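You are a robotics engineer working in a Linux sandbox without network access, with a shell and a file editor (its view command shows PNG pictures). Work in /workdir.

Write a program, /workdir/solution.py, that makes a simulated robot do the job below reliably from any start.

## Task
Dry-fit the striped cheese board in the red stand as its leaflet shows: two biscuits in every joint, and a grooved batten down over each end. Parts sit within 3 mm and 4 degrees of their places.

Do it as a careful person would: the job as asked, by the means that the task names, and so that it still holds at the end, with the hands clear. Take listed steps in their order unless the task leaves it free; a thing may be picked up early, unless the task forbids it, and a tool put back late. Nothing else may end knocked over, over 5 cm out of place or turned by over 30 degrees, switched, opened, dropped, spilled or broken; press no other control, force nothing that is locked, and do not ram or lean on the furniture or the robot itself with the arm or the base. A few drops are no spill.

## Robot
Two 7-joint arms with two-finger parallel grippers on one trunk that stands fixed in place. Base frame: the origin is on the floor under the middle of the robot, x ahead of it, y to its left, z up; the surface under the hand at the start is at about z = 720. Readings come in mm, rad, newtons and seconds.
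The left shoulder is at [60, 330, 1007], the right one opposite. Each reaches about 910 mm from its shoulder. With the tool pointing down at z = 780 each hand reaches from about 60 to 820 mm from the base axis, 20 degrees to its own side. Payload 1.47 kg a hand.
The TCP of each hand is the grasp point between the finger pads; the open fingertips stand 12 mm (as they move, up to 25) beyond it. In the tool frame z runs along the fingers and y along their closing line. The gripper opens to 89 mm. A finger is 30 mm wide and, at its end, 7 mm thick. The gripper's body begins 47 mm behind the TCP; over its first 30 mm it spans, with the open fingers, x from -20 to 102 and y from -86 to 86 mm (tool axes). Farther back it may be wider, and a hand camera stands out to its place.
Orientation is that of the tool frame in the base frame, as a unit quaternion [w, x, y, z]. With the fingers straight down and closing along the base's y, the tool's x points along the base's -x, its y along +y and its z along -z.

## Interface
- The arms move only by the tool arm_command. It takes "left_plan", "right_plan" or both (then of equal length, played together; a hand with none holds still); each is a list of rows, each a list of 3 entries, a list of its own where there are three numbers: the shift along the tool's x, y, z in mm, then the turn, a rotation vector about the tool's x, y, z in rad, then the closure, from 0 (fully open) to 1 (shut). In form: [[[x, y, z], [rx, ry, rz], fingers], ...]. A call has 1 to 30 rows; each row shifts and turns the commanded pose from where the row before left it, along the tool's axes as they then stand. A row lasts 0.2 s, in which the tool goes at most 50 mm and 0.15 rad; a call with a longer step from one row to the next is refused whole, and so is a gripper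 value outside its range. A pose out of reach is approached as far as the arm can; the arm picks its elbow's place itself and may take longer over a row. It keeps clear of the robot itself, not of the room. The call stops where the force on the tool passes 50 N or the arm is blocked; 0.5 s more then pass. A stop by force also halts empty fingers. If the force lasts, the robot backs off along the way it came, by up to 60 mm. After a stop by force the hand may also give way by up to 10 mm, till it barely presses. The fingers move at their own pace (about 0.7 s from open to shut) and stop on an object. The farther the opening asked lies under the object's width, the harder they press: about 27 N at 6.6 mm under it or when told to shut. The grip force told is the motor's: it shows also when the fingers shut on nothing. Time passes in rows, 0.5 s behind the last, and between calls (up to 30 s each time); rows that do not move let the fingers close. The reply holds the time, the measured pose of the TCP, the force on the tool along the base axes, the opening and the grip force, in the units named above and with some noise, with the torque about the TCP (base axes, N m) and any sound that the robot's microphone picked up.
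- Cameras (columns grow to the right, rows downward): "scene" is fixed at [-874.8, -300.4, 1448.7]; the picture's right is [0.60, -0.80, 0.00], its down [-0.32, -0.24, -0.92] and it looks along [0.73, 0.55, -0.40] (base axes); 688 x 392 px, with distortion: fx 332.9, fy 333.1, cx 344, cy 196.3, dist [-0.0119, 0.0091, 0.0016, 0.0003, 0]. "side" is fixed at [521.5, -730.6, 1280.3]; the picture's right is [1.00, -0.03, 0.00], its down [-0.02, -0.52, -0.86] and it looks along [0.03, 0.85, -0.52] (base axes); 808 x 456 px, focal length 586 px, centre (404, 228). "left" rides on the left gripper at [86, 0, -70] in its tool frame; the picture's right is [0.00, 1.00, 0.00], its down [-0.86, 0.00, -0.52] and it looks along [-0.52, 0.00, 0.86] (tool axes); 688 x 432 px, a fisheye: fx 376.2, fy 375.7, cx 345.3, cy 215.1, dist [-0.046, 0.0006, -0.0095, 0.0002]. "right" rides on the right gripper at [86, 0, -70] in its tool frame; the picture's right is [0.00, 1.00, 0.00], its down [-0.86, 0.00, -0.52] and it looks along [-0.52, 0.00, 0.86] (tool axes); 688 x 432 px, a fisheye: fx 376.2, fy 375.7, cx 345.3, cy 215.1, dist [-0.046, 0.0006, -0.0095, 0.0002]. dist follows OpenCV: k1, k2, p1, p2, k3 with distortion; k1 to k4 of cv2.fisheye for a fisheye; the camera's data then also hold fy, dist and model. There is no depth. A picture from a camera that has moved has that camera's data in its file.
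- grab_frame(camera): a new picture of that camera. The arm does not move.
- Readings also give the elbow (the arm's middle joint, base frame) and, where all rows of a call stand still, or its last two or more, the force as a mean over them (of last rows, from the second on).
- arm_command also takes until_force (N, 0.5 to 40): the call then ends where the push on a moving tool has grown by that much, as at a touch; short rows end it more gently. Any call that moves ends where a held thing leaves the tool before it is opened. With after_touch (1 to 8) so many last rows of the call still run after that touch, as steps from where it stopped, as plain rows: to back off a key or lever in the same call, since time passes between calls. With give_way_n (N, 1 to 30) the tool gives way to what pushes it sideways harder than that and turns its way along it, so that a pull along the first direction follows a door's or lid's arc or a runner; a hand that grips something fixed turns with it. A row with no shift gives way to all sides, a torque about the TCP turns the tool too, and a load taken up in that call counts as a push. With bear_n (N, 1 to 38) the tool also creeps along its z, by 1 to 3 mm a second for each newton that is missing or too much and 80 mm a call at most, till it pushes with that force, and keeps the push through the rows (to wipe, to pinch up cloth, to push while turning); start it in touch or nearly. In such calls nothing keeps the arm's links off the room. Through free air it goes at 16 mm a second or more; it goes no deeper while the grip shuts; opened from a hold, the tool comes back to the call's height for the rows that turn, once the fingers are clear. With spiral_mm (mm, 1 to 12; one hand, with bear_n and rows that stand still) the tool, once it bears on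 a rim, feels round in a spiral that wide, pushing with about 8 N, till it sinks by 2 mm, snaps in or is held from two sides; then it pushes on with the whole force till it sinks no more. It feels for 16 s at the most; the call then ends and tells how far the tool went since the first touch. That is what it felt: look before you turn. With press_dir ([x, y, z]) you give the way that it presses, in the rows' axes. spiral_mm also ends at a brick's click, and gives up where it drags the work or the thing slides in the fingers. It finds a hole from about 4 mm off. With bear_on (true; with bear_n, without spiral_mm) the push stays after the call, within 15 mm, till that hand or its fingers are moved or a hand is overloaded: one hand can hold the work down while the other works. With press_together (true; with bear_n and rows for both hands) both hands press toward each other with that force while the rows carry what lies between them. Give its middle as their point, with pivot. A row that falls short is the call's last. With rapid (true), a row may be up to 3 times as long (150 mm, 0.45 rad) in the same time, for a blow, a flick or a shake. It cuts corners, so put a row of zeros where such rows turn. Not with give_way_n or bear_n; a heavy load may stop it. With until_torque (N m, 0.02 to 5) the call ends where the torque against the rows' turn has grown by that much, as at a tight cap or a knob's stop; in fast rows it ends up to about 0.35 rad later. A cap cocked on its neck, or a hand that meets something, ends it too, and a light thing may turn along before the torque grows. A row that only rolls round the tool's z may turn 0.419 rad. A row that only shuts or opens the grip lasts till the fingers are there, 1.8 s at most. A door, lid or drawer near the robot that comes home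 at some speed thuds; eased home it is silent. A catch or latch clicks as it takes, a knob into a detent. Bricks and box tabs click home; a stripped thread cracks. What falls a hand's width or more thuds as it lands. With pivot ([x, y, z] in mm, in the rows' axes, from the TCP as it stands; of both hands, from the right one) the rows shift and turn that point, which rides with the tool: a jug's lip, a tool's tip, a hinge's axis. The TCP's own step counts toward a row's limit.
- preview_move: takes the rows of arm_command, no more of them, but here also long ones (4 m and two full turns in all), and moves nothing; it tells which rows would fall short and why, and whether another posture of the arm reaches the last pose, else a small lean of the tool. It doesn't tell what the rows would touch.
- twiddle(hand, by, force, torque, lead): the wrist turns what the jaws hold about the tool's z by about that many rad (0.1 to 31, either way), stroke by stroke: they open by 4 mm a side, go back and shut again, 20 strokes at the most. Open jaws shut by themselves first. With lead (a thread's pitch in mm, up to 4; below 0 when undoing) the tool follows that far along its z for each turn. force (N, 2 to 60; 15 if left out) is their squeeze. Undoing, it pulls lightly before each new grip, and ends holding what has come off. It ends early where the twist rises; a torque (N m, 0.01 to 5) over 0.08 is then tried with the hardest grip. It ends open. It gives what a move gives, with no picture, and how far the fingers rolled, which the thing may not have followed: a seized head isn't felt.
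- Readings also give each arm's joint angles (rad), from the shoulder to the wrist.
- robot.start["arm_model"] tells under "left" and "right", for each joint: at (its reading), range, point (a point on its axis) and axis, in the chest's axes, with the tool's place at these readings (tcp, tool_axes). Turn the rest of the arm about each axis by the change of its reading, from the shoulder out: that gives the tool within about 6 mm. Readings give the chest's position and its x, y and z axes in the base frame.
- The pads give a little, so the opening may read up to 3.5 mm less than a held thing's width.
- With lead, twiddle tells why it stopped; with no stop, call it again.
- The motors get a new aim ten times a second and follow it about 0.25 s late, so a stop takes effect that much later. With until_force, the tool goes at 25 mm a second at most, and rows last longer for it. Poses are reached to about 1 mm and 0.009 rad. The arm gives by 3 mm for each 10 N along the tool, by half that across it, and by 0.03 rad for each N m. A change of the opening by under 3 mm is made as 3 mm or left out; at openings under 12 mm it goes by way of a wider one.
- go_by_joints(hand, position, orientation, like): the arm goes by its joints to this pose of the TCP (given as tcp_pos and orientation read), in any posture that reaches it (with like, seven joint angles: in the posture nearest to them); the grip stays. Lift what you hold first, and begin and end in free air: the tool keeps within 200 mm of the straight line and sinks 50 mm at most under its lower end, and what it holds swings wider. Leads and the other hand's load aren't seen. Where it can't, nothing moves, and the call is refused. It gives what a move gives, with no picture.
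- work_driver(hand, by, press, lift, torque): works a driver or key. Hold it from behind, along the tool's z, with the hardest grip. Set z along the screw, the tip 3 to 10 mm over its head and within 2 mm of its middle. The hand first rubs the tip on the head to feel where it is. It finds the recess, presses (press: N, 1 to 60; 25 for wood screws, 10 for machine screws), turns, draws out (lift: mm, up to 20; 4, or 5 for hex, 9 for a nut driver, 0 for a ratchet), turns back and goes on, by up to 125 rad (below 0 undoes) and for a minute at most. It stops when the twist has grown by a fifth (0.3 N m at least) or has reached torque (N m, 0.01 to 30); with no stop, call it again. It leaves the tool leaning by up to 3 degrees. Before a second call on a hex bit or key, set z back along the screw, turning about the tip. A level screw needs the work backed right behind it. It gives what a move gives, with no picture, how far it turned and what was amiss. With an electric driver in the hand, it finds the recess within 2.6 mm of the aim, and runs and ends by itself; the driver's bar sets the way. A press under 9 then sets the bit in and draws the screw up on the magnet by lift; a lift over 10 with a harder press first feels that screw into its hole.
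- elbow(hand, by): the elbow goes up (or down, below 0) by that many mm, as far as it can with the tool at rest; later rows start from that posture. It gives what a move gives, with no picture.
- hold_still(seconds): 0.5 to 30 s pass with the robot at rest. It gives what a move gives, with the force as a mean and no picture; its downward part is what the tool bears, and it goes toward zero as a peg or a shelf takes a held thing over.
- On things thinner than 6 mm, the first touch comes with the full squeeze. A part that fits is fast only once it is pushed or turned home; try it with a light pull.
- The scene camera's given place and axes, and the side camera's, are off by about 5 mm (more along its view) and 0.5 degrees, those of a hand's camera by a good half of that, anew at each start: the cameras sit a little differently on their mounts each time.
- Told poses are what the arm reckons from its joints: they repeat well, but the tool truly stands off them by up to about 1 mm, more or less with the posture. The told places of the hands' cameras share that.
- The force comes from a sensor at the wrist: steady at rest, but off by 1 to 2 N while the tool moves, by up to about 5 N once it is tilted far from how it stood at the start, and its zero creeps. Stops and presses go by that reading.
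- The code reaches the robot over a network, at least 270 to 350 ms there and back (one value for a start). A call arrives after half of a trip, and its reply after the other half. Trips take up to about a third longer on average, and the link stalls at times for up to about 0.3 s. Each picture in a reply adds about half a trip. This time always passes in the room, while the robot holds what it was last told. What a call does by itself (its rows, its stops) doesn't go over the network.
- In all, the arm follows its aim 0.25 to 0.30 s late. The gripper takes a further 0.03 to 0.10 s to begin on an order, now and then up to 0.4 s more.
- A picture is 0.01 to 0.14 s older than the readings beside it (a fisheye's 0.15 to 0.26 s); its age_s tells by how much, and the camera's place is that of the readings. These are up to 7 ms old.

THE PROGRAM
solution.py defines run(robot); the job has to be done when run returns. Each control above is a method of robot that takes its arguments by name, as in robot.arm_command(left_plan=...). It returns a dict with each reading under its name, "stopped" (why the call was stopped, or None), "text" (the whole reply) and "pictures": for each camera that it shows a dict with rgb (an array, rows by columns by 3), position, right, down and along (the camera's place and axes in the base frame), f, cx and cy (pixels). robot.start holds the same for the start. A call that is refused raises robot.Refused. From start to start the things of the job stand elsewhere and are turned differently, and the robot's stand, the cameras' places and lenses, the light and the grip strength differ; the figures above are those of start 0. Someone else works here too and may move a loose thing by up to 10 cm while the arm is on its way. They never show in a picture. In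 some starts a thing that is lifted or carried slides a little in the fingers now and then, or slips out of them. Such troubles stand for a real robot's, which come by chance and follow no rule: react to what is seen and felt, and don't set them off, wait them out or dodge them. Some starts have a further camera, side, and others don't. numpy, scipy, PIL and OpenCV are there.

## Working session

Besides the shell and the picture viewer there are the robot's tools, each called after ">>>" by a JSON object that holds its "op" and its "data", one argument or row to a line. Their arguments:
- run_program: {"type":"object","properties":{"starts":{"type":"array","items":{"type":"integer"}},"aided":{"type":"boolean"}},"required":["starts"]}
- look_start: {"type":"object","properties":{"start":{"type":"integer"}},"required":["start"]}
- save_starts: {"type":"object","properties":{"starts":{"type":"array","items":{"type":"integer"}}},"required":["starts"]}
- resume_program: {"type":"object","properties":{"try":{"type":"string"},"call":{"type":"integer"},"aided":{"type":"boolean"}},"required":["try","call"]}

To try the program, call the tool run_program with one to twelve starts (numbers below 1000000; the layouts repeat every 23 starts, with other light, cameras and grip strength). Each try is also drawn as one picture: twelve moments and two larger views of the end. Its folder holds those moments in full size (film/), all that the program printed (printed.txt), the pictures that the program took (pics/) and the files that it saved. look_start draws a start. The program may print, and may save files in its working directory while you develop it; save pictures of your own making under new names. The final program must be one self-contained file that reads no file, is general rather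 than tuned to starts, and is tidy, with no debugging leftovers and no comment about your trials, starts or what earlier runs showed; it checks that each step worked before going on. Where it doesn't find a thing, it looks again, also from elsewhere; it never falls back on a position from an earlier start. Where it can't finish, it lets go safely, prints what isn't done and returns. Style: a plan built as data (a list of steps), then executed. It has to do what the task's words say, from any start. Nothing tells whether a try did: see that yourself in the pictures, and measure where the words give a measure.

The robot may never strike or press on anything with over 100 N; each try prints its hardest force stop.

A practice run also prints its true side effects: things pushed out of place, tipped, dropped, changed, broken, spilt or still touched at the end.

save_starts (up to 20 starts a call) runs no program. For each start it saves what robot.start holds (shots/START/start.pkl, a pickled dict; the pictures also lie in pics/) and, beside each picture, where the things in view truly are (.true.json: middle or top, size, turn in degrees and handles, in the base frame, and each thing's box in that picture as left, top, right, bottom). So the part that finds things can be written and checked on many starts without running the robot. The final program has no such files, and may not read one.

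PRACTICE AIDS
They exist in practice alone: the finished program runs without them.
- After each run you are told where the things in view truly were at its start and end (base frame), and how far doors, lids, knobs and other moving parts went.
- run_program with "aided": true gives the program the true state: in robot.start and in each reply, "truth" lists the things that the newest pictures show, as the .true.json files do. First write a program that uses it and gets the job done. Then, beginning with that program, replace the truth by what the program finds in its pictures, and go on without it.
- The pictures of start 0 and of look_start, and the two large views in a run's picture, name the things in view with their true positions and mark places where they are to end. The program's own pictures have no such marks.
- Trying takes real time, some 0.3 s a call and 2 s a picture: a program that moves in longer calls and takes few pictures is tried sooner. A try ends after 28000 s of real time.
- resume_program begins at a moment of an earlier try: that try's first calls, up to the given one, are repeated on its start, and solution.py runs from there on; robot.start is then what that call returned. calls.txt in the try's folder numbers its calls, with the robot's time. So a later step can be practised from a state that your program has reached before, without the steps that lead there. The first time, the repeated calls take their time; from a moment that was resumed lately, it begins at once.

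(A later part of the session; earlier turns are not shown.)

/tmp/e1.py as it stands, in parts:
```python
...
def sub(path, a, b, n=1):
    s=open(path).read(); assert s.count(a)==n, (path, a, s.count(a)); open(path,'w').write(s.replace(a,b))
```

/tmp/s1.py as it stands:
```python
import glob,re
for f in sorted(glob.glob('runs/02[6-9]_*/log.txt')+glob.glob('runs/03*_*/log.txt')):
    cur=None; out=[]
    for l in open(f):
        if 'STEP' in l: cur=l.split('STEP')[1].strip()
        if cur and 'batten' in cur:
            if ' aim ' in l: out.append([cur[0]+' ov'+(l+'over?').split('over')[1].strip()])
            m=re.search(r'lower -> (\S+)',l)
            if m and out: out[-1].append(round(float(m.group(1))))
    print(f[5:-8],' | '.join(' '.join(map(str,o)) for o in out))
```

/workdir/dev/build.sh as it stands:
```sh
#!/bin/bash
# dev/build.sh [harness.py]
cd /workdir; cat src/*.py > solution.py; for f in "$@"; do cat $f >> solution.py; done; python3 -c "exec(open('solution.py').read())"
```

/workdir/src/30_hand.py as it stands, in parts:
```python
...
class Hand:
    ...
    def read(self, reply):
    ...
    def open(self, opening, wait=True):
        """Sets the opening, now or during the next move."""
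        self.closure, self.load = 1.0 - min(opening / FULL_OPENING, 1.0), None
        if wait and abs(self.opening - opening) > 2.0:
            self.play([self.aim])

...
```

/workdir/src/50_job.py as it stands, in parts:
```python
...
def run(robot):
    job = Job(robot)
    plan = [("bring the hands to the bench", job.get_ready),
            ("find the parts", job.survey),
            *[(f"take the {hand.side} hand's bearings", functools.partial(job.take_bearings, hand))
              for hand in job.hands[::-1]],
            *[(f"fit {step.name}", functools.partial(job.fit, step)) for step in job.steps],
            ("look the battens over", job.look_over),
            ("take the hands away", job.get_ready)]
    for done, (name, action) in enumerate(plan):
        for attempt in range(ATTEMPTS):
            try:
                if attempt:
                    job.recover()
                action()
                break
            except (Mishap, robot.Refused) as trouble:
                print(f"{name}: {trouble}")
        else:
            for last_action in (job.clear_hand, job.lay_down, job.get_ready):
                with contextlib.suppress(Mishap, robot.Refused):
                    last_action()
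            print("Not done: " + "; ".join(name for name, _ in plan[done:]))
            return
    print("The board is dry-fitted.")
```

```bash
cd /workdir; cat > /tmp/e2.py <<'E'
exec(open('/tmp/e1.py').read())
p='src/50_job.py'
sub(p,'''    for done, (name, action) in enumerate(plan):''','''    troubles = Mishap, robot.Refused, ValueError, ZeroDivisionError  # the last two where a picture shows too little
    for done, (name, action) in enumerate(plan):''')
sub(p,"except (Mishap, robot.Refused) as trouble:","except troubles as trouble:")
sub(p,"with contextlib.suppress(Mishap, robot.Refused):\n                    last_action","with contextlib.suppress(*troubles):\n                    last_action")
E
python3 /tmp/e2.py; dev/build.sh; bash dev/all.sh | grep -c "dry-fitted"; cat /tmp/a.txt /tmp/b.txt | grep -v "dry-fitted\|^[0-9]* t "; cat src/20_find.py | sed -n 1,131p
```

```text
23
# ---------------------------------------------------------------- finding things on the bench

FARTHEST_X = 865.0  # that a hand can get a part from; the leaflet with its drawings stands beyond
ALL_YAWS = np.radians(np.arange(0.0, 180.0, 3.0))


def chroma(colours):
    """Redness and blueness, free of brightness."""
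    logs = np.log(np.asarray(colours) + 6.0)
    return np.stack([logs[..., 0] - logs[..., 1], logs[..., 2] - logs[..., 1]], -1)


class PlanView:
    """The bench as seen from straight above, resampled from one picture at chosen heights."""

    PITCH = 2.0
    X = np.arange(440.0, 960.0, PITCH)
    Y = np.arange(-620.0, 660.0, PITCH)

    def __init__(self, view):
        self.view = view
        colours, seen = self.at(BENCH_Z)
        tints = chroma(colours)
        near = seen & ((self.X > 500) & (self.X < 840))[:, None] & (np.abs(self.Y) < 400)
        green = near & (tints.sum(-1) < np.percentile(tints.sum(-1)[near], 60)) & (tints[..., 0] < 0.05)
        green &= np.linalg.norm(tints - np.median(tints[green], axis=0), axis=-1) < 0.1
        self.bench = np.median(colours[green], axis=0)

    def at(self, z):
        colours, seen = self.view.sample(self.grid(z))
        return cv2.GaussianBlur(colours, (0, 0), 0.6), seen

    def tints(self, z):
        """Redness, blueness and brightness against the bench, and where they are seen."""
        colours, seen = self.at(z)
        shift = chroma(colours) - chroma(self.bench)
        return shift[..., 0], shift[..., 1], colours.sum(-1) / self.bench.sum(), seen

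    @classmethod
    def grid(cls, z):
        x, y = np.meshgrid(cls.X, cls.Y, indexing="ij")
        return np.stack([x, y, np.full_like(x, z)], -1)

    @classmethod
    def place(cls, row, column):
        return np.array([cls.X[0] + row * cls.PITCH, cls.Y[0] + column * cls.PITCH])


def ramp(value, low, high):
    return np.clip((value - low) / (high - low), 0.0, 1.0)


# How much a colour, given as redness, blueness and brightness against the bench, looks like each material.
MATERIALS = {
    "maple": lambda r, b, v: ramp(v, 1.04, 1.2) * ramp(r, 0.38, 0.3),
    "cherry": lambda r, b, v: ramp(r, 0.25, 0.33) * ramp(b, -0.14, -0.21) * ramp(v, 0.4, 0.55),
    "walnut": lambda r, b, v: ramp(r, 0.22, 0.3) * ramp(r, 0.72, 0.6) * ramp(b, -0.26, -0.18) * ramp(v, 1.1, 0.95),
    "red": lambda r, b, v: ramp(r, 0.5, 0.65) * ramp(b, -0.2, -0.1),
    "blue": lambda r, b, v: ramp(b, 0.15, 0.28) * ramp(v, 1.0, 0.85) * ramp(r, 0.25, 0.15),
    "beech": lambda r, b, v: ramp(r - b, 0.1, 0.35),
    "oak": lambda r, b, v: ramp(r, 0.18, 0.26) * ramp(b, -0.08, -0.16),
    "not bench": lambda r, b, v: np.maximum(ramp(np.hypot(r, b), 0.06, 0.12), ramp(v, 1.15, 1.27)),
}


def material_map(plans, material, z):
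    """How far the pictures that see a place at this height agree on the material there."""
    total, count = 0.0, 0.0
    for plan in plans:
        *tints, seen = plan.tints(z)
        total, count = total + MATERIALS[material](*tints) * seen, count + seen
    return (total / np.maximum(count, 1)).astype(np.float32)


def column_map(plans, material, heights):
    """Where the material may stand through all of these heights: no picture shows anything else there."""
    column, count = 1.0, 0
    for plan, z in itertools.product(plans, heights):
        *tints, seen = plan.tints(z)
        column, count = np.minimum(column, np.where(seen, MATERIALS[material](*tints), 1.0)), count + seen
    return (column * (count >= len(heights))).astype(np.float32)


def find_bars(image, length, width, count, yaws, least=0.3):
    """The best separate places (score, xy, yaw) of a bar of this size in a plan image."""
    flank = 7.0
    half = int((math.hypot(length, width) / 2 + flank) / PlanView.PITCH) + 1
    x, y = np.mgrid[-half:half + 1, -half:half + 1] * PlanView.PITCH
    scores = []
    for yaw in yaws:
        along, across = np.abs(x * math.cos(yaw) + y * math.sin(yaw)), np.abs(y * math.cos(yaw) - x * math.sin(yaw))
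        outside = np.maximum(along - length / 2, across - width / 2)
        core, rim = ramp(outside, 0.5, -1.5), ramp(outside, 0.5, 2.5) * (outside < flank)
        kernel = (core / core.sum() - rim / rim.sum()).astype(np.float32)
        scores.append(cv2.filter2D(image, -1, kernel, borderType=cv2.BORDER_CONSTANT))
    best, which = np.max(scores, axis=0) * (PlanView.X < FARTHEST_X)[:, None], np.argmax(scores, axis=0)
    bars = []
    while len(bars) < count and best.max() > least:
        cell = np.unravel_index(best.argmax(), best.shape)
        xy, yaw = PlanView.place(*cell), yaws[which[cell]]
        bars.append((float(best[cell]), xy, yaw))
        local = Pose.level([*xy, 0], yaw).to_local(PlanView.grid(0.0))
        best[(np.abs(local[..., 0]) < 0.75 * length + 8) & (np.abs(local[..., 1]) < width + 6)] = 0
    return bars


# Lines along the faces that have slots or a groove. The outer two run beside the recess.
SLOT_LINES = np.array([[[end * SLOT_OFFSET + x, y, STAVE[2] / 2] for end in (1, -1) for x in np.linspace(-20, 20, 12)]
                       for y in (-5.5, -1.2, 0, 1.2, 5.5)])
GROOVE_LINES = np.array([[[BATTEN[0] / 2 - 1, y, z] for z in np.linspace(-70, 70, 24)] for y in (-7, -3, 0, 3, 7)])


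def recess_contrasts(views, pose, lines):
    """For each picture that shows this face of a part: how much darker it is where its recess would be."""
    for view in views:
        colours, seen = view.sample(pose.to_base(lines))
        if seen.all(0).sum() >= 8 and unit(pose.to_local(view.camera.p)) @ unit(lines.mean((0, 1))) > 0.18:
            level = colours[:, seen.all(0)].sum(-1).mean(1)
            yield 1.0 - level[1:4].min() / level[[0, 4]].min()


def groove_contrast(views, batten):
    """How much more a batten's upper end differs in colour from its rim at the place of the groove than behind it."""
    patch = np.array([[x, y, BATTEN[2] / 2] for x in (-2, 0, 2) for y in (-2, 2)])
    patches = [patch + [(BATTEN[0] - GROOVE[0]) / 2, 0, 0], patch - [5, 0, 0], patch * [2, 3.3, 1]]
    total = 0.0
    for view in views:
        colours, seen = view.sample(batten.to_base(patches))
        groove, behind, rim = np.log(colours.mean(1) + 6.0)
        total += seen.all() * (np.abs(groove - rim).sum() - np.abs(behind - rim).sum())
    return total
```

```bash
cd /workdir; cp -r src dev/src_v11; dev/build.sh dev/h.py; python3 -m py_compile solution.py
```

```text
(no output)
```

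>>> {"op": "run_program", "data": {
  "starts": [81,82,83,84,85,86,87,90,91,93,94,111]
}}

```text
start 81: the program ran to its end; ended at 635 s after 318 calls; force stops 0; side effects: none; picture: runs/036_start81/film.png
truly, at the start (base frame, mm): tongued walnut stave middle [610.0, 97.0, 737.0], turned 78.0 degrees; tongued maple stave middle [690.0, 356.0, 737.0], turned -5.0 degrees; tongued cherry stave middle [759.0, 156.0, 737.0], turned -171.0 degrees; tongued maple stave middle [722.0, 249.0, 737.0], turned -10.0 degrees; tongued walnut stave middle [695.0, 301.0, 737.0], turned -1.0 degrees; oval beech biscuit middle [549.0, -196.0, 737.0], turned -90.0 degrees; oval beech biscuit middle [593.0, -196.0, 737.0], turned -90.0 degrees; oval beech biscuit middle [637.0, -196.0, 737.0], turned -90.0 degrees; oval beech biscuit middle [681.0, -196.0, 737.0], turned -90.0 degrees; oval beech biscuit middle [549.0, -284.0, 737.0], turned -90.0 degrees; oval beech biscuit middle [593.0, -284.0, 737.0], turned -90.0 degrees; oval beech biscuit middle [637.0, -284.0, 737.0], turned -90.0 degrees; oval beech biscuit middle [681.0, -284.0, 737.0], turned -90.0 degrees; grooved oak batten middle [730.0, -310.0, 811.0], turned -90.0 degrees; grooved oak batten middle [800.0, -310.0, 811.0], turned -90.0 degrees
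truly, at the end (base frame, mm): tongued walnut stave middle [725.0, -1.0, 745.0], turned 90.0 degrees; tongued maple stave middle [726.0, -1.0, 847.0], turned -90.0 degrees; tongued cherry stave middle [726.0, -1.0, 813.0], turned 90.0 degrees; tongued maple stave middle [726.0, -1.0, 779.0], turned -90.0 degrees; tongued walnut stave middle [726.0, -2.0, 881.0], turned -90.0 degrees; grooved oak batten middle [725.0, -105.0, 813.0], turned -90.0 degrees; grooved oak batten middle [725.0, 104.0, 813.0], turned 90.0 degrees; brown mailer left inner wall middle [625.0, -604.0, 721.0], turned to 0.0 degrees (shut 90.0, open 0.0); brown mailer left wall top middle [625.0, -630.0, 721.0], turned to -0.0 degrees (shut 90.0, open 0.0); brown mailer left outer wall middle [625.0, -657.0, 721.0], turned to -0.0 degrees (shut 90.0, open 0.0); brown mailer left front ear middle [551.0, -663.0, 721.0], turned to -0.0 degrees (shut 90.0, open 0.0); brown mailer left back ear middle [699.0, -663.0, 721.0], turned to 0.0 degrees (shut 90.0, open 0.0); brown mailer left lid wing middle [776.0, -676.0, 721.0], turned to 0.0 degrees (shut 90.0, open 0.0); brown mailer front wall middle [550.0, -770.0, 721.0], turned to 0.0 degrees (shut 90.0, open 0.0); brown mailer middle [625.0, -770.0, 721.0], turned -90.0 degrees; mailer leaflet middle [982.0, -460.0, 853.0], turned -90.0 degrees
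truly, parts that move: brown mailer left inner wall turns from 90 (shut) to 0 (open) degrees: 0 at the start, 0 to 0 on the way, 0 at the end; brown mailer left back ear turns from 90 (shut) to 0 (open) degrees: 0 at the start, 0 to 0 on the way, 0 at the end; brown mailer left lid wing turns from 90 (shut) to 0 (open) degrees: 0 at the start, 0 to 0 on the way, 0 at the end; brown mailer left wall top turns from 90 (shut) to 0 (open) degrees: -0 at the start, -0 to -0 on the way, -0 at the end; brown mailer left outer wall turns from 90 (shut) to 0 (open) degrees: -0 at the start, -0 to -0 on the way, -0 at the end; brown mailer left front ear turns from 90 (shut) to 0 (open) degrees: -0 at the start, -0 to -0 on the way, -0 at the end; brown mailer front wall turns from 90 (shut) to 0 (open) degrees: 0 at the start, 0 to 0 on the way, 0 at the end
The board is dry-fitted.
calls 318 t 634.6

start 82: the program ran to its end; ended at 1105 s after 526 calls; force stops 0; side effects: none; picture: runs/036_start82/film.png
truly, at the start (base frame, mm): 
truly, at the end (base frame, mm): tongued walnut stave middle [725.0, 50.0, 745.0], turned 90.0 degrees; tongued maple stave middle [725.0, 49.0, 779.0], turned -90.0 degrees; tongued cherry stave middle [725.0, 49.0, 813.0], turned -90.0 degrees; tongued maple stave middle [725.0, 49.0, 847.0], turned -90.0 degrees; tongued walnut stave middle [725.0, 50.0, 881.0], turned -91.0 degrees; grooved oak batten middle [725.0, -54.0, 813.0], turned -90.0 degrees; grooved oak batten middle [726.0, 153.0, 813.0], turned 90.0 degrees; brown mailer left inner wall middle [625.0, -554.0, 721.0], turned to 0.0 degrees (shut 90.0, open 0.0); brown mailer left wall top middle [625.0, -580.0, 721.0], turned to -0.0 degrees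 (shut 90.0, open 0.0); brown mailer left front ear middle [551.0, -613.0, 721.0], turned to -0.0 degrees (shut 90.0, open 0.0); brown mailer left outer wall middle [625.0, -607.0, 721.0], turned to -0.0 degrees (shut 90.0, open 0.0); brown mailer left back ear middle [699.0, -613.0, 721.0], turned to 0.0 degrees (shut 90.0, open 0.0); brown mailer left lid wing middle [776.0, -626.0, 721.0], turned to 0.0 degrees (shut 90.0, open 0.0); brown mailer front wall middle [550.0, -720.0, 721.0], turned to 0.0 degrees (shut 90.0, open 0.0); brown mailer middle [625.0, -720.0, 721.0], turned -90.0 degrees; brown mailer back wall middle [701.0, -720.0, 721.0], turned to -0.0 degrees (shut 90.0, open 0.0)
truly, parts that move: brown mailer left inner wall turns from 90 (shut) to 0 (open) degrees: 0 at the start, 0 to 0 on the way, 0 at the end; brown mailer left wall top turns from 90 (shut) to 0 (open) degrees: -0 at the start, -0 to -0 on the way, -0 at the end; brown mailer left front ear turns from 90 (shut) to 0 (open) degrees: -0 at the start, -0 to -0 on the way, -0 at the end; brown mailer left outer wall turns from 90 (shut) to 0 (open) degrees: -0 at the start, -0 to -0 on the way, -0 at the end; brown mailer left back ear turns from 90 (shut) to 0 (open) degrees: 0 at the start, 0 to 0 on the way, 0 at the end; brown mailer left lid wing turns from 90 (shut) to 0 (open) degrees: 0 at the start, 0 to 0 on the way, 0 at the end; brown mailer front wall turns from 90 (shut) to 0 (open) degrees: 0 at the start, 0 to 0 on the way, 0 at the end; brown mailer back wall turns from 90 (shut) to 0 (open) degrees: -0 at the start, -0 to -0 on the way, -0 at the end
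fit left biscuit of joint 3: the biscuit has left the left hand
fit left biscuit of joint 3: the fallen biscuit is not to be seen clearly
fit left biscuit of joint 3: the right hand did not get the biscuit (opening 0.0)
fit left biscuit of joint 3: the right hand did not get the biscuit (opening 44.4)
fit left biscuit of joint 3: the right hand did not get the biscuit (opening 0.0)
The board is dry-fitted.
calls 525 t 1105.1

start 83: the program ran to its end; ended at 981 s after 493 calls; force stops 0; side effects: none; picture: runs/036_start83/film.png
truly, at the start (base frame, mm): tongued walnut stave middle [549.0, 109.0, 737.0], turned -95.0 degrees; tongued maple stave middle [746.0, 366.0, 737.0], turned 170.0 degrees; tongued cherry stave middle [699.0, 171.0, 737.0], turned 1.0 degrees; tongued maple stave middle [695.0, 236.0, 737.0], turned 8.0 degrees; tongued walnut stave middle [687.0, 308.0, 737.0], turned 2.0 degrees; oval beech biscuit middle [549.0, -196.0, 737.0], turned -90.0 degrees; oval beech biscuit middle [593.0, -196.0, 737.0], turned -90.0 degrees; oval beech biscuit middle [637.0, -196.0, 737.0], turned -90.0 degrees; oval beech biscuit middle [681.0, -196.0, 737.0], turned -90.0 degrees; oval beech biscuit middle [549.0, -284.0, 737.0], turned -90.0 degrees; oval beech biscuit middle [593.0, -284.0, 737.0], turned -90.0 degrees; oval beech biscuit middle [637.0, -284.0, 737.0], turned -90.0 degrees; oval beech biscuit middle [681.0, -284.0, 737.0], turned -90.0 degrees; grooved oak batten middle [730.0, -310.0, 811.0], turned -90.0 degrees; grooved oak batten middle [800.0, -310.0, 811.0], turned -90.0 degrees; cheese board leaflet middle [942.0, 53.0, 853.0], turned -100.0 degrees
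truly, at the end (base frame, mm): tongued walnut stave middle [725.0, 0.0, 745.0], turned -90.0 degrees; tongued maple stave middle [725.0, -1.0, 779.0], turned 90.0 degrees; tongued cherry stave middle [725.0, -1.0, 813.0], turned -90.0 degrees; tongued maple stave middle [725.0, -1.0, 847.0], turned -90.0 degrees; tongued walnut stave middle [725.0, -2.0, 881.0], turned -90.0 degrees; oval beech biscuit middle [725.0, 46.0, 863.0], turned -90.0 degrees; oval beech biscuit middle [725.0, 47.0, 829.0], turned -90.0 degrees; oval beech biscuit middle [725.0, 47.0, 795.0], turned -90.0 degrees; oval beech biscuit middle [725.0, -49.0, 761.0], turned 90.0 degrees; oval beech biscuit middle [725.0, -49.0, 863.0], turned -90.0 degrees; oval beech biscuit middle [725.0, -49.0, 829.0], turned -90.0 degrees; grooved oak batten middle [725.0, -104.0, 813.0], turned -90.0 degrees; grooved oak batten middle [725.0, 103.0, 813.0], turned 90.0 degrees; brown mailer left inner wall middle [625.0, -604.0, 721.0], turned to 0.0 degrees (shut 90.0, open 0.0); brown mailer left wall top middle [625.0, -630.0, 721.0], turned to -0.0 degrees (shut 90.0, open 0.0); brown mailer left outer wall middle [625.0, -657.0, 721.0], turned to -0.0 degrees (shut 90.0, open 0.0)
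truly, parts that move: brown mailer left inner wall turns from 90 (shut) to 0 (open) degrees: 0 at the start, 0 to 0 on the way, 0 at the end; brown mailer left outer wall turns from 90 (shut) to 0 (open) degrees: -0 at the start, -0 to -0 on the way, -0 at the end; brown mailer left front ear turns from 90 (shut) to 0 (open) degrees: -0 at the start, -0 to -0 on the way, -0 at the end; brown mailer left wall top turns from 90 (shut) to 0 (open) degrees: -0 at the start, -0 to -0 on the way, -0 at the end
fit stave 1, the slotted walnut stave: the slotted walnut stave is not where it was seen
fit left batten: the batten has left the left hand
fit left batten: the batten does not go in
fit left batten: the batten has slid in the fingers
The board is dry-fitted.
calls 492 t 980.8

start 84: the program ran to its end; ended at 824 s after 427 calls; force stops 0; side effects: none; picture: runs/036_start84/film.png
truly, at the start (base frame, mm): 
truly, at the end (base frame, mm): tongued walnut stave middle [725.0, 101.0, 745.0], turned -90.0 degrees; tongued maple stave middle [725.0, 101.0, 779.0], turned -90.0 degrees; tongued cherry stave middle [725.0, 101.0, 813.0], turned -90.0 degrees; tongued maple stave middle [725.0, 100.0, 847.0], turned -90.0 degrees; tongued walnut stave middle [725.0, 100.0, 881.0], turned -90.0 degrees; oval beech biscuit middle [725.0, 53.0, 863.0], turned -90.0 degrees; oval beech biscuit middle [725.0, 53.0, 829.0], turned -90.0 degrees; oval beech biscuit middle [725.0, 149.0, 795.0], turned -90.0 degrees; oval beech biscuit middle [725.0, 53.0, 761.0], turned -90.0 degrees; oval beech biscuit middle [724.0, 149.0, 863.0], turned -90.0 degrees; oval beech biscuit middle [725.0, 149.0, 829.0], turned -90.0 degrees; oval beech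 biscuit middle [725.0, 53.0, 795.0], turned -90.0 degrees; oval beech biscuit middle [724.0, 149.0, 761.0], turned -90.0 degrees; grooved oak batten middle [725.0, -3.0, 813.0], turned -90.0 degrees; grooved oak batten middle [725.0, 204.0, 813.0], turned 90.0 degrees; brown mailer left inner wall middle [625.0, -504.0, 721.0], turned to 0.0 degrees (shut 90.0, open 0.0)
truly, parts that move: brown mailer left inner wall turns from 90 (shut) to 0 (open) degrees: 0 at the start, 0 to 0 on the way, 0 at the end
fit stave 4, the maple stave: the maple stave has left the left hand
fit stave 4, the maple stave: the maple stave has left the left hand
fit left batten: the batten has slid in the fingers
The board is dry-fitted.
calls 427 t 824.1

start 85: the program ran to its end; ended at 840 s after 426 calls; force stops 0; side effects: none; picture: runs/036_start85/film.png
truly, at the start (base frame, mm): tongued walnut stave middle [652.0, 370.0, 737.0], turned 2.0 degrees; tongued maple stave middle [795.0, 466.0, 737.0], turned 10.0 degrees; tongued cherry stave middle [663.0, 219.0, 737.0], turned -117.0 degrees; tongued maple stave middle [558.0, 215.0, 737.0], turned -101.0 degrees; tongued walnut stave middle [685.0, 407.0, 737.0], turned 0.0 degrees; oval beech biscuit middle [549.0, -96.0, 737.0], turned -90.0 degrees; oval beech biscuit middle [593.0, -96.0, 737.0], turned -90.0 degrees; oval beech biscuit middle [637.0, -96.0, 737.0], turned -90.0 degrees; oval beech biscuit middle [681.0, -96.0, 737.0], turned -90.0 degrees; oval beech biscuit middle [549.0, -184.0, 737.0], turned -90.0 degrees; oval beech biscuit middle [593.0, -184.0, 737.0], turned -90.0 degrees; oval beech biscuit middle [637.0, -184.0, 737.0], turned -90.0 degrees; oval beech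 biscuit middle [681.0, -184.0, 737.0], turned -90.0 degrees; grooved oak batten middle [730.0, -210.0, 811.0], turned -90.0 degrees; grooved oak batten middle [800.0, -210.0, 811.0], turned -90.0 degrees
truly, at the end (base frame, mm): tongued walnut stave middle [725.0, 100.0, 745.0], turned -90.0 degrees; tongued maple stave middle [725.0, 100.0, 779.0], turned -90.0 degrees; tongued cherry stave middle [725.0, 99.0, 813.0], turned 90.0 degrees; tongued maple stave middle [725.0, 99.0, 847.0], turned -90.0 degrees; tongued walnut stave middle [725.0, 99.0, 881.0], turned -90.0 degrees; oval beech biscuit middle [725.0, 52.0, 761.0], turned -90.0 degrees; oval beech biscuit middle [725.0, 147.0, 863.0], turned -90.0 degrees; oval beech biscuit middle [725.0, 51.0, 829.0], turned -90.0 degrees; oval beech biscuit middle [725.0, 148.0, 795.0], turned -90.0 degrees; oval beech biscuit middle [725.0, 148.0, 761.0], turned -90.0 degrees; grooved oak batten middle [725.0, -4.0, 813.0], turned -90.0 degrees; grooved oak batten middle [725.0, 203.0, 813.0], turned 90.0 degrees; brown mailer left inner wall middle [625.0, -504.0, 721.0], turned to 0.0 degrees (shut 90.0, open 0.0); brown mailer left wall top middle [625.0, -530.0, 721.0], turned to -0.0 degrees (shut 90.0, open 0.0); brown mailer left front ear middle [551.0, -563.0, 721.0], turned to -0.0 degrees (shut 90.0, open 0.0); brown mailer left outer wall middle [625.0, -557.0, 721.0], turned to -0.0 degrees (shut 90.0, open 0.0)
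truly, parts that move: brown mailer left inner wall turns from 90 (shut) to 0 (open) degrees: 0 at the start, 0 to 0 on the way, 0 at the end; brown mailer left front ear turns from 90 (shut) to 0 (open) degrees: -0 at the start, -0 to -0 on the way, -0 at the end; brown mailer left wall top turns from 90 (shut) to 0 (open) degrees: -0 at the start, -0 to -0 on the way, -0 at the end; brown mailer left outer wall turns from 90 (shut) to 0 (open) degrees: -0 at the start, -0 to -0 on the way, -0 at the end
fit stave 5, the plain walnut stave: the plain walnut stave has left the left hand
fit stave 5, the plain walnut stave: the plain walnut stave has left the left hand
The board is dry-fitted.
calls 425 t 840.1

start 86: the program ran to its end; ended at 593 s after 306 calls; force stops 0; side effects: none; picture: runs/036_start86/film.png
truly, at the start (base frame, mm): 
truly, at the end (base frame, mm): tongued walnut stave middle [725.0, 49.0, 745.0], turned -90.0 degrees; tongued maple stave middle [725.0, 50.0, 847.0], turned -90.0 degrees; tongued cherry stave middle [725.0, 50.0, 813.0], turned -90.0 degrees; tongued maple stave middle [725.0, 50.0, 779.0], turned -90.0 degrees; tongued walnut stave middle [725.0, 51.0, 881.0], turned -90.0 degrees; grooved oak batten middle [725.0, -54.0, 813.0], turned -90.0 degrees; grooved oak batten middle [725.0, 154.0, 813.0], turned 90.0 degrees; brown mailer left inner wall middle [625.0, -554.0, 721.0], turned to 0.0 degrees (shut 90.0, open 0.0); brown mailer left wall top middle [625.0, -580.0, 721.0], turned to -0.0 degrees (shut 90.0, open 0.0); brown mailer left outer wall middle [625.0, -607.0, 721.0], turned to -0.0 degrees (shut 90.0, open 0.0); brown mailer left front ear middle [551.0, -613.0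, 721.0], turned to -0.0 degrees (shut 90.0, open 0.0); brown mailer left back ear middle [699.0, -613.0, 721.0], turned to 0.0 degrees (shut 90.0, open 0.0); brown mailer left lid wing middle [776.0, -626.0, 721.0], turned to 0.0 degrees (shut 90.0, open 0.0); brown mailer front wall middle [550.0, -720.0, 721.0], turned to 0.0 degrees (shut 90.0, open 0.0); brown mailer middle [625.0, -720.0, 721.0], turned -90.0 degrees; brown mailer back wall middle [701.0, -720.0, 721.0], turned to -0.0 degrees (shut 90.0, open 0.0)
truly, parts that move: brown mailer left inner wall turns from 90 (shut) to 0 (open) degrees: 0 at the start, 0 to 0 on the way, 0 at the end; brown mailer left wall top turns from 90 (shut) to 0 (open) degrees: -0 at the start, -0 to -0 on the way, -0 at the end; brown mailer left outer wall turns from 90 (shut) to 0 (open) degrees: -0 at the start, -0 to -0 on the way, -0 at the end; brown mailer left front ear turns from 90 (shut) to 0 (open) degrees: -0 at the start, -0 to -0 on the way, -0 at the end; brown mailer left back ear turns from 90 (shut) to 0 (open) degrees: 0 at the start, 0 to 0 on the way, 0 at the end; brown mailer left lid wing turns from 90 (shut) to 0 (open) degrees: 0 at the start, 0 to 0 on the way, 0 at the end; brown mailer front wall turns from 90 (shut) to 0 (open) degrees: 0 at the start, 0 to 0 on the way, 0 at the end; brown mailer back wall turns from 90 (shut) to 0 (open) degrees: -0 at the start, -0 to -0 on the way, -0 at the end
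The board is dry-fitted.
calls 306 t 592.7

start 87: the program ran to its end; ended at 611 s after 311 calls; force stops 0; side effects: none; picture: runs/036_start87/film.png
truly, at the start (base frame, mm): 
truly, at the end (base frame, mm): tongued walnut stave middle [725.0, -1.0, 745.0], turned -90.0 degrees; tongued maple stave middle [725.0, -1.0, 779.0], turned -90.0 degrees; tongued cherry stave middle [725.0, -1.0, 813.0], turned -90.0 degrees; tongued maple stave middle [725.0, -1.0, 847.0], turned 90.0 degrees; tongued walnut stave middle [725.0, -1.0, 881.0], turned -90.0 degrees; oval beech biscuit middle [725.0, 47.0, 863.0], turned -90.0 degrees; oval beech biscuit middle [725.0, -50.0, 829.0], turned -90.0 degrees; oval beech biscuit middle [725.0, 47.0, 795.0], turned -90.0 degrees; oval beech biscuit middle [725.0, -49.0, 761.0], turned 90.0 degrees; oval beech biscuit middle [725.0, -49.0, 863.0], turned -90.0 degrees; oval beech biscuit middle [725.0, 47.0, 829.0], turned -90.0 degrees; oval beech biscuit middle [725.0, -48.0, 795.0], turned -90.0 degrees; oval beech biscuit middle [725.0, 47.0, 761.0], turned 90.0 degrees; grooved oak batten middle [725.0, -104.0, 813.0], turned -90.0 degrees; grooved oak batten middle [725.0, 103.0, 813.0], turned 90.0 degrees; brown mailer left inner wall middle [625.0, -604.0, 721.0], turned to 0.0 degrees (shut 90.0, open 0.0)
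truly, parts that move: brown mailer left inner wall turns from 90 (shut) to 0 (open) degrees: 0 at the start, 0 to 0 on the way, 0 at the end
The board is dry-fitted.
calls 311 t 610.5

start 90: the program ran to its end; ended at 693 s after 341 calls; force stops 0; side effects: none; picture: runs/036_start90/film.png
truly, at the start (base frame, mm): tongued walnut stave middle [599.0, 275.0, 737.0], turned -30.0 degrees; tongued maple stave middle [736.0, 398.0, 737.0], turned -4.0 degrees; tongued cherry stave middle [814.0, 10.0, 737.0], turned 62.0 degrees; tongued maple stave middle [600.0, 104.0, 737.0], turned -130.0 degrees; tongued walnut stave middle [685.0, 357.0, 737.0], turned 0.0 degrees; oval beech biscuit middle [549.0, -146.0, 737.0], turned -90.0 degrees; oval beech biscuit middle [593.0, -146.0, 737.0], turned -90.0 degrees; oval beech biscuit middle [637.0, -146.0, 737.0], turned -90.0 degrees; oval beech biscuit middle [681.0, -146.0, 737.0], turned -90.0 degrees; oval beech biscuit middle [549.0, -234.0, 737.0], turned -90.0 degrees; oval beech biscuit middle [593.0, -234.0, 737.0], turned -90.0 degrees; oval beech biscuit middle [637.0, -234.0, 737.0], turned -90.0 degrees; oval beech biscuit middle [681.0, -234.0, 737.0], turned -90.0 degrees; grooved oak batten middle [730.0, -260.0, 811.0], turned -90.0 degrees; grooved oak batten middle [800.0, -260.0, 811.0], turned -90.0 degrees; cheese board leaflet middle [982.0, 150.0, 853.0], turned -90.0 degrees
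truly, at the end (base frame, mm): tongued walnut stave middle [725.0, 49.0, 745.0], turned -90.0 degrees; tongued maple stave middle [725.0, 49.0, 779.0], turned -90.0 degrees; tongued cherry stave middle [725.0, 49.0, 813.0], turned 90.0 degrees; tongued maple stave middle [725.0, 49.0, 847.0], turned -90.0 degrees; tongued walnut stave middle [725.0, 49.0, 881.0], turned -90.0 degrees; oval beech biscuit middle [725.0, 97.0, 795.0], turned -90.0 degrees; oval beech biscuit middle [725.0, 98.0, 762.0], turned 90.0 degrees; grooved oak batten middle [725.0, -54.0, 813.0], turned -90.0 degrees; grooved oak batten middle [725.0, 152.0, 813.0], turned 90.0 degrees; brown mailer left inner wall middle [625.0, -554.0, 721.0], turned to 0.0 degrees (shut 90.0, open 0.0); brown mailer left wall top middle [625.0, -580.0, 721.0], turned to -0.0 degrees (shut 90.0, open 0.0); brown mailer left outer wall middle [625.0, -607.0, 721.0], turned to -0.0 degrees (shut 90.0, open 0.0); brown mailer left front ear middle [551.0, -613.0, 721.0], turned to -0.0 degrees (shut 90.0, open 0.0); brown mailer left back ear middle [699.0, -613.0, 721.0], turned to 0.0 degrees (shut 90.0, open 0.0); brown mailer left lid wing middle [776.0, -626.0, 721.0], turned to 0.0 degrees (shut 90.0, open 0.0); brown mailer front wall middle [550.0, -720.0, 721.0], turned to 0.0 degrees (shut 90.0, open 0.0)
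truly, parts that move: brown mailer left inner wall turns from 90 (shut) to 0 (open) degrees: 0 at the start, 0 to 0 on the way, 0 at the end; brown mailer left wall top turns from 90 (shut) to 0 (open) degrees: -0 at the start, -0 to -0 on the way, -0 at the end; brown mailer left outer wall turns from 90 (shut) to 0 (open) degrees: -0 at the start, -0 to -0 on the way, -0 at the end; brown mailer left front ear turns from 90 (shut) to 0 (open) degrees: -0 at the start, -0 to -0 on the way, -0 at the end; brown mailer left back ear turns from 90 (shut) to 0 (open) degrees: 0 at the start, 0 to 0 on the way, 0 at the end; brown mailer left lid wing turns from 90 (shut) to 0 (open) degrees: 0 at the start, 0 to 0 on the way, 0 at the end; brown mailer front wall turns from 90 (shut) to 0 (open) degrees: 0 at the start, 0 to 0 on the way, 0 at the end
The board is dry-fitted.
calls 341 t 692.8

start 91: the program ran to its end; ended at 841 s after 415 calls; force stops 0; side effects: none; picture: runs/036_start91/film.png
truly, at the start (base frame, mm): tongued walnut stave middle [698.0, 172.0, 737.0], turned -1.0 degrees; tongued maple stave middle [754.0, 305.0, 737.0], turned 5.0 degrees; tongued cherry stave middle [803.0, -142.0, 737.0], turned 103.0 degrees; tongued maple stave middle [646.0, 118.0, 737.0], turned -172.0 degrees; tongued walnut stave middle [603.0, 231.0, 737.0], turned -14.0 degrees; oval beech biscuit middle [549.0, -246.0, 737.0], turned -90.0 degrees; oval beech biscuit middle [593.0, -246.0, 737.0], turned -90.0 degrees; oval beech biscuit middle [637.0, -246.0, 737.0], turned -90.0 degrees; oval beech biscuit middle [681.0, -246.0, 737.0], turned -90.0 degrees; oval beech biscuit middle [549.0, -334.0, 737.0], turned -90.0 degrees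; oval beech biscuit middle [593.0, -334.0, 737.0], turned -90.0 degrees; oval beech biscuit middle [637.0, -334.0, 737.0], turned -90.0 degrees; oval beech biscuit middle [681.0, -334.0, 737.0], turned -90.0 degrees; grooved oak batten middle [730.0, -360.0, 811.0], turned -90.0 degrees; grooved oak batten middle [800.0, -360.0, 811.0], turned -90.0 degrees
truly, at the end (base frame, mm): tongued walnut stave middle [725.0, -51.0, 745.0], turned -90.0 degrees; tongued maple stave middle [725.0, -51.0, 779.0], turned -90.0 degrees; tongued cherry stave middle [725.0, -51.0, 813.0], turned 90.0 degrees; tongued maple stave middle [725.0, -51.0, 847.0], turned -90.0 degrees; tongued walnut stave middle [725.0, -52.0, 881.0], turned -90.0 degrees; oval beech biscuit middle [725.0, -100.0, 863.0], turned -90.0 degrees; oval beech biscuit middle [726.0, -100.0, 830.0], turned 90.0 degrees; oval beech biscuit middle [725.0, -98.0, 795.0], turned -90.0 degrees; oval beech biscuit middle [725.0, -3.0, 761.0], turned 90.0 degrees; oval beech biscuit middle [725.0, -3.0, 863.0], turned -90.0 degrees; oval beech biscuit middle [725.0, -4.0, 830.0], turned -90.0 degrees; oval beech biscuit middle [725.0, -2.0, 795.0], turned -90.0 degrees; oval beech biscuit middle [725.0, -99.0, 761.0], turned 90.0 degrees; grooved oak batten middle [725.0, -154.0, 813.0], turned -90.0 degrees; grooved oak batten middle [725.0, 53.0, 813.0], turned 90.0 degrees; brown mailer left inner wall middle [625.0, -654.0, 721.0], turned to 0.0 degrees (shut 90.0, open 0.0)
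truly, parts that move: brown mailer left inner wall turns from 90 (shut) to 0 (open) degrees: 0 at the start, 0 to 0 on the way, 0 at the end; brown mailer left outer wall turns from 90 (shut) to 0 (open) degrees: -0 at the start, -0 to -0 on the way, -0 at the end
fit left biscuit of joint 2: the biscuit has left the right hand
fit right biscuit of joint 3: the biscuit has left the right hand
fit stave 4, the maple stave: the maple stave is not where it was seen
The board is dry-fitted.
calls 413 t 840.6

start 93: the program ran to its end; ended at 599 s after 316 calls; force stops 0; side effects: none; picture: runs/036_start93/film.png
truly, at the start (base frame, mm): tongued walnut stave middle [799.0, 2.0, 737.0], turned 96.0 degrees; tongued maple stave middle [618.0, 210.0, 737.0], turned 177.0 degrees; tongued cherry stave middle [594.0, -41.0, 737.0], turned -108.0 degrees; tongued maple stave middle [505.0, -53.0, 737.0], turned -95.0 degrees; tongued walnut stave middle [764.0, 288.0, 737.0], turned 12.0 degrees; oval beech biscuit middle [549.0, -246.0, 737.0], turned -90.0 degrees; oval beech biscuit middle [593.0, -246.0, 737.0], turned -90.0 degrees; oval beech biscuit middle [637.0, -246.0, 737.0], turned -90.0 degrees; oval beech biscuit middle [681.0, -246.0, 737.0], turned -90.0 degrees; oval beech biscuit middle [549.0, -334.0, 737.0], turned -90.0 degrees; oval beech biscuit middle [593.0, -334.0, 737.0], turned -90.0 degrees; oval beech biscuit middle [637.0, -334.0, 737.0], turned -90.0 degrees; oval beech biscuit middle [681.0, -334.0, 737.0], turned -90.0 degrees; grooved oak batten middle [730.0, -360.0, 811.0], turned -90.0 degrees; grooved oak batten middle [800.0, -360.0, 811.0], turned -90.0 degrees; brown mailer left inner wall middle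 [625.0, -654.0, 721.0], turned to 0.0 degrees (shut 90.0, open 0.0)
truly, at the end (base frame, mm): tongued walnut stave middle [725.0, -50.0, 745.0], turned 90.0 degrees; tongued maple stave middle [725.0, -50.0, 779.0], turned 90.0 degrees; tongued cherry stave middle [725.0, -51.0, 813.0], turned -90.0 degrees; tongued maple stave middle [725.0, -51.0, 847.0], turned -90.0 degrees; tongued walnut stave middle [725.0, -51.0, 881.0], turned -90.0 degrees; oval beech biscuit middle [725.0, -97.0, 761.0], turned 90.0 degrees; oval beech biscuit middle [725.0, -2.0, 761.0], turned 90.0 degrees; grooved oak batten middle [725.0, -154.0, 813.0], turned -90.0 degrees; grooved oak batten middle [725.0, 53.0, 813.0], turned 90.0 degrees; brown mailer left inner wall middle [625.0, -654.0, 721.0], turned to 0.0 degrees (shut 90.0, open 0.0); brown mailer left wall top middle [625.0, -680.0, 721.0], turned to -0.0 degrees (shut 90.0, open 0.0); brown mailer left outer wall middle [625.0, -707.0, 721.0], turned to -0.0 degrees (shut 90.0, open 0.0); brown mailer left front ear middle [551.0, -713.0, 721.0], turned to -0.0 degrees (shut 90.0, open 0.0); brown mailer left back ear middle [699.0, -713.0, 721.0], turned to 0.0 degrees (shut 90.0, open 0.0)
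truly, parts that move: brown mailer left inner wall turns from 90 (shut) to 0 (open) degrees: 0 at the start, 0 to 0 on the way, 0 at the end; brown mailer left wall top turns from 90 (shut) to 0 (open) degrees: -0 at the start, -0 to -0 on the way, -0 at the end; brown mailer left outer wall turns from 90 (shut) to 0 (open) degrees: -0 at the start, -0 to -0 on the way, -0 at the end; brown mailer left front ear turns from 90 (shut) to 0 (open) degrees: -0 at the start, -0 to -0 on the way, -0 at the end; brown mailer left back ear turns from 90 (shut) to 0 (open) degrees: 0 at the start, 0 to 0 on the way, 0 at the end
The board is dry-fitted.
calls 316 t 598.6

start 94: the program ran to its end; ended at 626 s after 327 calls; force stops 0; side effects: none; picture: runs/036_start94/film.png
truly, at the start (base frame, mm): tongued walnut stave middle [573.0, 128.0, 737.0], turned -39.0 degrees; tongued maple stave middle [609.0, 459.0, 737.0], turned 2.0 degrees; tongued cherry stave middle [609.0, 309.0, 737.0], turned -176.0 degrees; tongued maple stave middle [811.0, 144.0, 737.0], turned -62.0 degrees; tongued walnut stave middle [698.0, 386.0, 737.0], turned 19.0 degrees; oval beech biscuit middle [549.0, -96.0, 737.0], turned -90.0 degrees; oval beech biscuit middle [593.0, -96.0, 737.0], turned -90.0 degrees; oval beech biscuit middle [637.0, -96.0, 737.0], turned -90.0 degrees; oval beech biscuit middle [681.0, -96.0, 737.0], turned -90.0 degrees; oval beech biscuit middle [549.0, -184.0, 737.0], turned -90.0 degrees; oval beech biscuit middle [593.0, -184.0, 737.0], turned -90.0 degrees; oval beech biscuit middle [637.0, -184.0, 737.0], turned -90.0 degrees; oval beech biscuit middle [681.0, -184.0, 737.0], turned -90.0 degrees; grooved oak batten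 middle [730.0, -210.0, 811.0], turned -90.0 degrees; grooved oak batten middle [800.0, -210.0, 811.0], turned -90.0 degrees
truly, at the end (base frame, mm): tongued walnut stave middle [725.0, 100.0, 745.0], turned -90.0 degrees; tongued maple stave middle [725.0, 99.0, 847.0], turned -90.0 degrees; tongued cherry stave middle [725.0, 100.0, 813.0], turned 90.0 degrees; tongued maple stave middle [725.0, 100.0, 779.0], turned -90.0 degrees; tongued walnut stave middle [725.0, 99.0, 881.0], turned -90.0 degrees; oval beech biscuit middle [725.0, 52.0, 761.0], turned -90.0 degrees; oval beech biscuit middle [725.0, 147.0, 762.0], turned -90.0 degrees; grooved oak batten middle [725.0, -4.0, 813.0], turned -90.0 degrees; grooved oak batten middle [725.0, 204.0, 813.0], turned 90.0 degrees; brown mailer left inner wall middle [625.0, -504.0, 721.0], turned to 0.0 degrees (shut 90.0, open 0.0); brown mailer left wall top middle [625.0, -530.0, 721.0], turned to -0.0 degrees (shut 90.0, open 0.0); brown mailer left front ear middle [551.0, -563.0, 721.0], turned to -0.0 degrees (shut 90.0, open 0.0); brown mailer left outer wall middle [625.0, -557.0, 721.0], turned to -0.0 degrees (shut 90.0, open 0.0); brown mailer left back ear middle [699.0, -563.0, 721.0], turned to 0.0 degrees (shut 90.0, open 0.0); brown mailer front wall middle [550.0, -670.0, 721.0], turned to 0.0 degrees (shut 90.0, open 0.0); brown mailer middle [625.0, -670.0, 721.0], turned -90.0 degrees
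truly, parts that move: brown mailer left inner wall turns from 90 (shut) to 0 (open) degrees: 0 at the start, 0 to 0 on the way, 0 at the end; brown mailer left wall top turns from 90 (shut) to 0 (open) degrees: -0 at the start, -0 to -0 on the way, -0 at the end; brown mailer left front ear turns from 90 (shut) to 0 (open) degrees: -0 at the start, -0 to -0 on the way, -0 at the end; brown mailer left outer wall turns from 90 (shut) to 0 (open) degrees: -0 at the start, -0 to -0 on the way, -0 at the end; brown mailer left back ear turns from 90 (shut) to 0 (open) degrees: 0 at the start, 0 to 0 on the way, 0 at the end; brown mailer left lid wing turns from 90 (shut) to 0 (open) degrees: 0 at the start, 0 to 0 on the way, 0 at the end; brown mailer front wall turns from 90 (shut) to 0 (open) degrees: 0 at the start, 0 to 0 on the way, 0 at the end
The board is dry-fitted.
calls 327 t 626.2

start 111: the program ran to its end; ended at 1094 s after 543 calls; force stops 0; side effects: none; picture: runs/036_start111/film.png
truly, at the start (base frame, mm): 
truly, at the end (base frame, mm): tongued walnut stave middle [775.0, -1.0, 745.0], turned -90.0 degrees; tongued maple stave middle [775.0, -1.0, 847.0], turned -90.0 degrees; tongued cherry stave middle [775.0, -1.0, 813.0], turned 90.0 degrees; tongued maple stave middle [775.0, -1.0, 779.0], turned 90.0 degrees; tongued walnut stave middle [775.0, -1.0, 881.0], turned -90.0 degrees; oval beech biscuit middle [775.0, 46.0, 863.0], turned -90.0 degrees; oval beech biscuit middle [775.0, 47.0, 829.0], turned -90.0 degrees; oval beech biscuit middle [775.0, 46.0, 762.0], turned -90.0 degrees; oval beech biscuit middle [775.0, -49.0, 863.0], turned -90.0 degrees; oval beech biscuit middle [775.0, 47.0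, 795.0], turned -90.0 degrees; oval beech biscuit middle [775.0, -48.0, 829.0], turned -90.0 degrees; oval beech biscuit middle [775.0, -48.0, 795.0], turned 90.0 degrees; grooved oak batten middle [775.0, -104.0, 813.0], turned -90.0 degrees; grooved oak batten middle [775.0, 102.0, 813.0], turned 90.0 degrees; brown mailer left inner wall middle [675.0, -604.0, 721.0], turned to 0.0 degrees (shut 90.0, open 0.0); brown mailer left wall top middle [675.0, -630.0, 721.0], turned to -0.0 degrees (shut 90.0, open 0.0)
truly, parts that move: brown mailer left inner wall turns from 90 (shut) to 0 (open) degrees: 0 at the start, 0 to 0 on the way, 0 at the end; brown mailer left wall top turns from 90 (shut) to 0 (open) degrees: -0 at the start, -0 to -0 on the way, -0 at the end; brown mailer left front ear turns from 90 (shut) to 0 (open) degrees: -0 at the start, -0 to -0 on the way, -0 at the end
fit right biscuit of joint 2: the biscuit has left the right hand
fit right batten: the batten has slid in the fingers
fit right batten: the batten does not go in
fit left batten: the batten does not go in
The board is dry-fitted.
calls 543 t 1094.2
```

```bash
cd /workdir
python3 /tmp/s1.py | grep "^03[56]"; for s in 83 111; do echo == $s; grep -v "travel\|settle\|posture\|! arm\|feel" runs/036_start$s/log.txt | sed -E 's/ +/ /g' | cut -c1-110 | uniq | awk '/STEP (right|left) batten/{on=1} on' | grep "STEP\|MISHAP\|aim\|take \|ASIDE\|SETDOWN\|STUDIED\|OFFERED\|TAKEN\|PUTBACK\|check" | head -40; done
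```

```text
035_start73 r ov0.1 16 -1 | l ov-0.6 16 0
035_start74 r ov0.8 15 0
035_start75 r ov0.4 15 8 -1 | l ov1.1 15 10 -1
035_start76 r ov-0.2 16 0 | l ov0.7 16 0
035_start77 r ov-0.3 16 0 | l ov-0.3 14 0
035_start78 r ov-0.8 16 0 | l ov-0.2 15 0
035_start79 r ov-0.4 16 -1 | l ov-1.6 15 -1
035_start80 r ov-0.7 15 0 | l ov-1.5 16 -1
035_start88 r ov1.7 16 -2 | l ov-2.1 14 -1
035_start89 r ov0.1 16 -1 0 | l ov-1.4 16 0
035_start92 r ov0.3 16 0 | l ov1.1 16 0
035_start95 r ov-1.3 15 0 | l ov-1.5 16 0 0
036_start111 r ov1.4 169 169 169 169 169 169 169 | r ov0.8 16 0 | l ov-1.0 173 173 173 173 173 173 172 | l ov-1.8 14 9 -2
036_start81 r ov-0.2 16 0 | l ov0.5 16 0
036_start82 r ov0.5 15 -1 | l ov-0.5 16 0
036_start83 r ov-0.4 16 -1 | l ov-2.6 15 10 10 10 10 10 10 | l ov-11.9 15 0 0
036_start84 r ov-0.1 16 1 | l ov-0.6 16 0
036_start85 r ov1.4 17 -1 0 | l ov3.2 16 0
036_start86 r ov-0.8 15 0 | l ov0.2 15 0
036_start87 r ov0.8 15 -1 | l ov-0.2 15 0
036_start90 r ov1.6 16 0 0 | l ov3.4 15 0
036_start91 r ov-0.1 15 0 | l ov1.2 15 -1
036_start93 r ov0.7 16 -1 | l ov3.0 16 1
036_start94 r ov-0.2 16 0 0 | l ov3.4 16 0
== 83
 270 503.3 STEP right batten
 275 514.2 take batten [ 729.2 -310.5 811. ] yaw 89.5 right tilt 0
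 280 523.7 aim [-0.8 0.8 0. ] -2 over -0.4
 291 547.1 check [-0.8 0.1 0. ]
 291 547.1 STEP left batten
 291 547.1 ASIDE batten [ 798. -310. 811.]
 295 554.5 take batten [ 799.1 -309.9 811. ] yaw 89.5 right tilt 0
 302 572.1 SETDOWN batten [570.7 -0.3 805. ] up[-0.0, -0.0, 1.0] yaw-120
 307 584.7 take batten [570. -1.2 805. ] yaw -119.9 left tilt 0
 311 593.1 MISHAP in play the batten has left the left hand
 332 629.7 STEP left batten
 343 657.9 STUDIED batten [633.5 113.4 733. ] up[1.0, -0.0, 0.0] yaw125
 346 672.6 take batten [633.5 113.4 733. ] yaw 125.8 right tilt 0
 358 701.4 OFFERED True batten [571.7 -8.3 853.3] up[0.26, -0.42, -0.87] yaw-98
 364 716.8 TAKEN OVER
 366 719.3 aim [ 2.3 0.6 -0. ] -5 over -2.6
 395 778.0 MISHAP in fit the batten does not go in
 395 778.0 PUTBACK
 402 797.9 SETDOWN batten [570.5 -0.2 805. ] up[-0.0, 0.0, 1.0] yaw0
 413 815.4 STEP left batten
 418 827.9 take batten [562.9 0.2 805. ] yaw 0.0 left tilt 0
 423 838.5 MISHAP in take_aim the batten has slid in the fingers
 423 838.5 PUTBACK
 428 853.8 SETDOWN batten [571. 0.7 805. ] up[0.0, -0.0, 1.0] yaw0
 441 876.9 STEP left batten
 446 889.1 take batten [570.7 0.2 805. ] yaw 0.5 left tilt 0
 454 905.9 aim [-0.3 3.1 0. ] 17 over -11.9
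 466 932.3 check [-2.3 1.8 0. ]
 468 934.6 check [-1.2 1. 0. ]
 468 934.6 STEP right batten
 471 943.0 check [-6.9 -0.8 0. ]
 473 945.3 check [-7.8 -1.2 0. ]
 485 964.6 check [ 0.2 -0.8 -0. ]
 485 964.6 STEP left batten
 488 973.0 check [-1.9 0.2 0. ]
 490 975.3 check [-1.1 -0.3 0. ]
== 111
 306 589.6 STEP right batten
 306 589.6 ASIDE batten [ 780. -310. 811.]
 313 603.8 take batten [ 779.9 -309.9 811. ] yaw 89.7 right tilt 0
 320 618.8 SETDOWN batten [610.4 -69.6 805. ] up[0.0, 0.0, 1.0] yaw89
 324 626.9 take batten [610.9 -70.5 805. ] yaw 90.2 right tilt 0
 329 636.5 MISHAP in take_aim the batten has slid in the fingers
 329 636.5 PUTBACK
 337 659.2 SETDOWN batten [609.4 -79.8 805. ] up[-0.0, 0.0, 1.0] yaw0
 348 677.2 STEP right batten
 353 693.0 take batten [592. -78.6 805. ] yaw 0.6 right tilt 0
 361 710.5 aim [-0. -0.7 -0. ] -4 over 1.4
 390 760.7 MISHAP in fit the batten does not go in
 390 760.7 PUTBACK
 398 783.7 SETDOWN batten [609. -79.4 805. ] up[-0.0, -0.0, 1.0] yaw0
 408 800.4 STEP right batten
 413 815.5 take batten [616.1 -80.1 805. ] yaw 1.1 right tilt 0
 421 832.9 aim [ 0. -1.1 -0. ] 1 over 0.8
 432 857.3 check [1.8 0.1 0. ]
 434 859.7 check [ 1.5 -0.9 0. ]
 434 859.7 STEP left batten
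 434 859.7 ASIDE batten [ 852. -308. 811.]
 440 871.8 take batten [ 849.9 -310.2 811. ] yaw 90.5 right tilt 0
 447 888.0 SETDOWN batten [610.1 1.2 805. ] up[0.0, 0.0, 1.0] yaw29
 452 899.4 take batten [609.2 0.9 805. ] yaw 29.2 left tilt 0
 460 917.8 aim [ 0. -1.1 0. ] 1 over -1.0
 486 962.7 MISHAP in fit the batten does not go in
 486 962.7 PUTBACK
 494 984.1 SETDOWN batten [609.5 50. 805. ] up[0.0, -0.0, 1.0] yaw0
 505 1002.7 STEP left batten
 510 1016.9 take batten [619.7 49.9 805. ] yaw 0.0 left tilt 0
 518 1035.0 aim [-0. -1.1 0. ] -1 over -1.8
 535 1070.3 check [-1.4 1. -0. ]
 535 1070.3 STEP right batten
 538 1079.4 check [-1.5 0.5 -0. ]
 538 1079.4 STEP left batten
 541 1088.3 check [-1. 1.1 -0. ]
```

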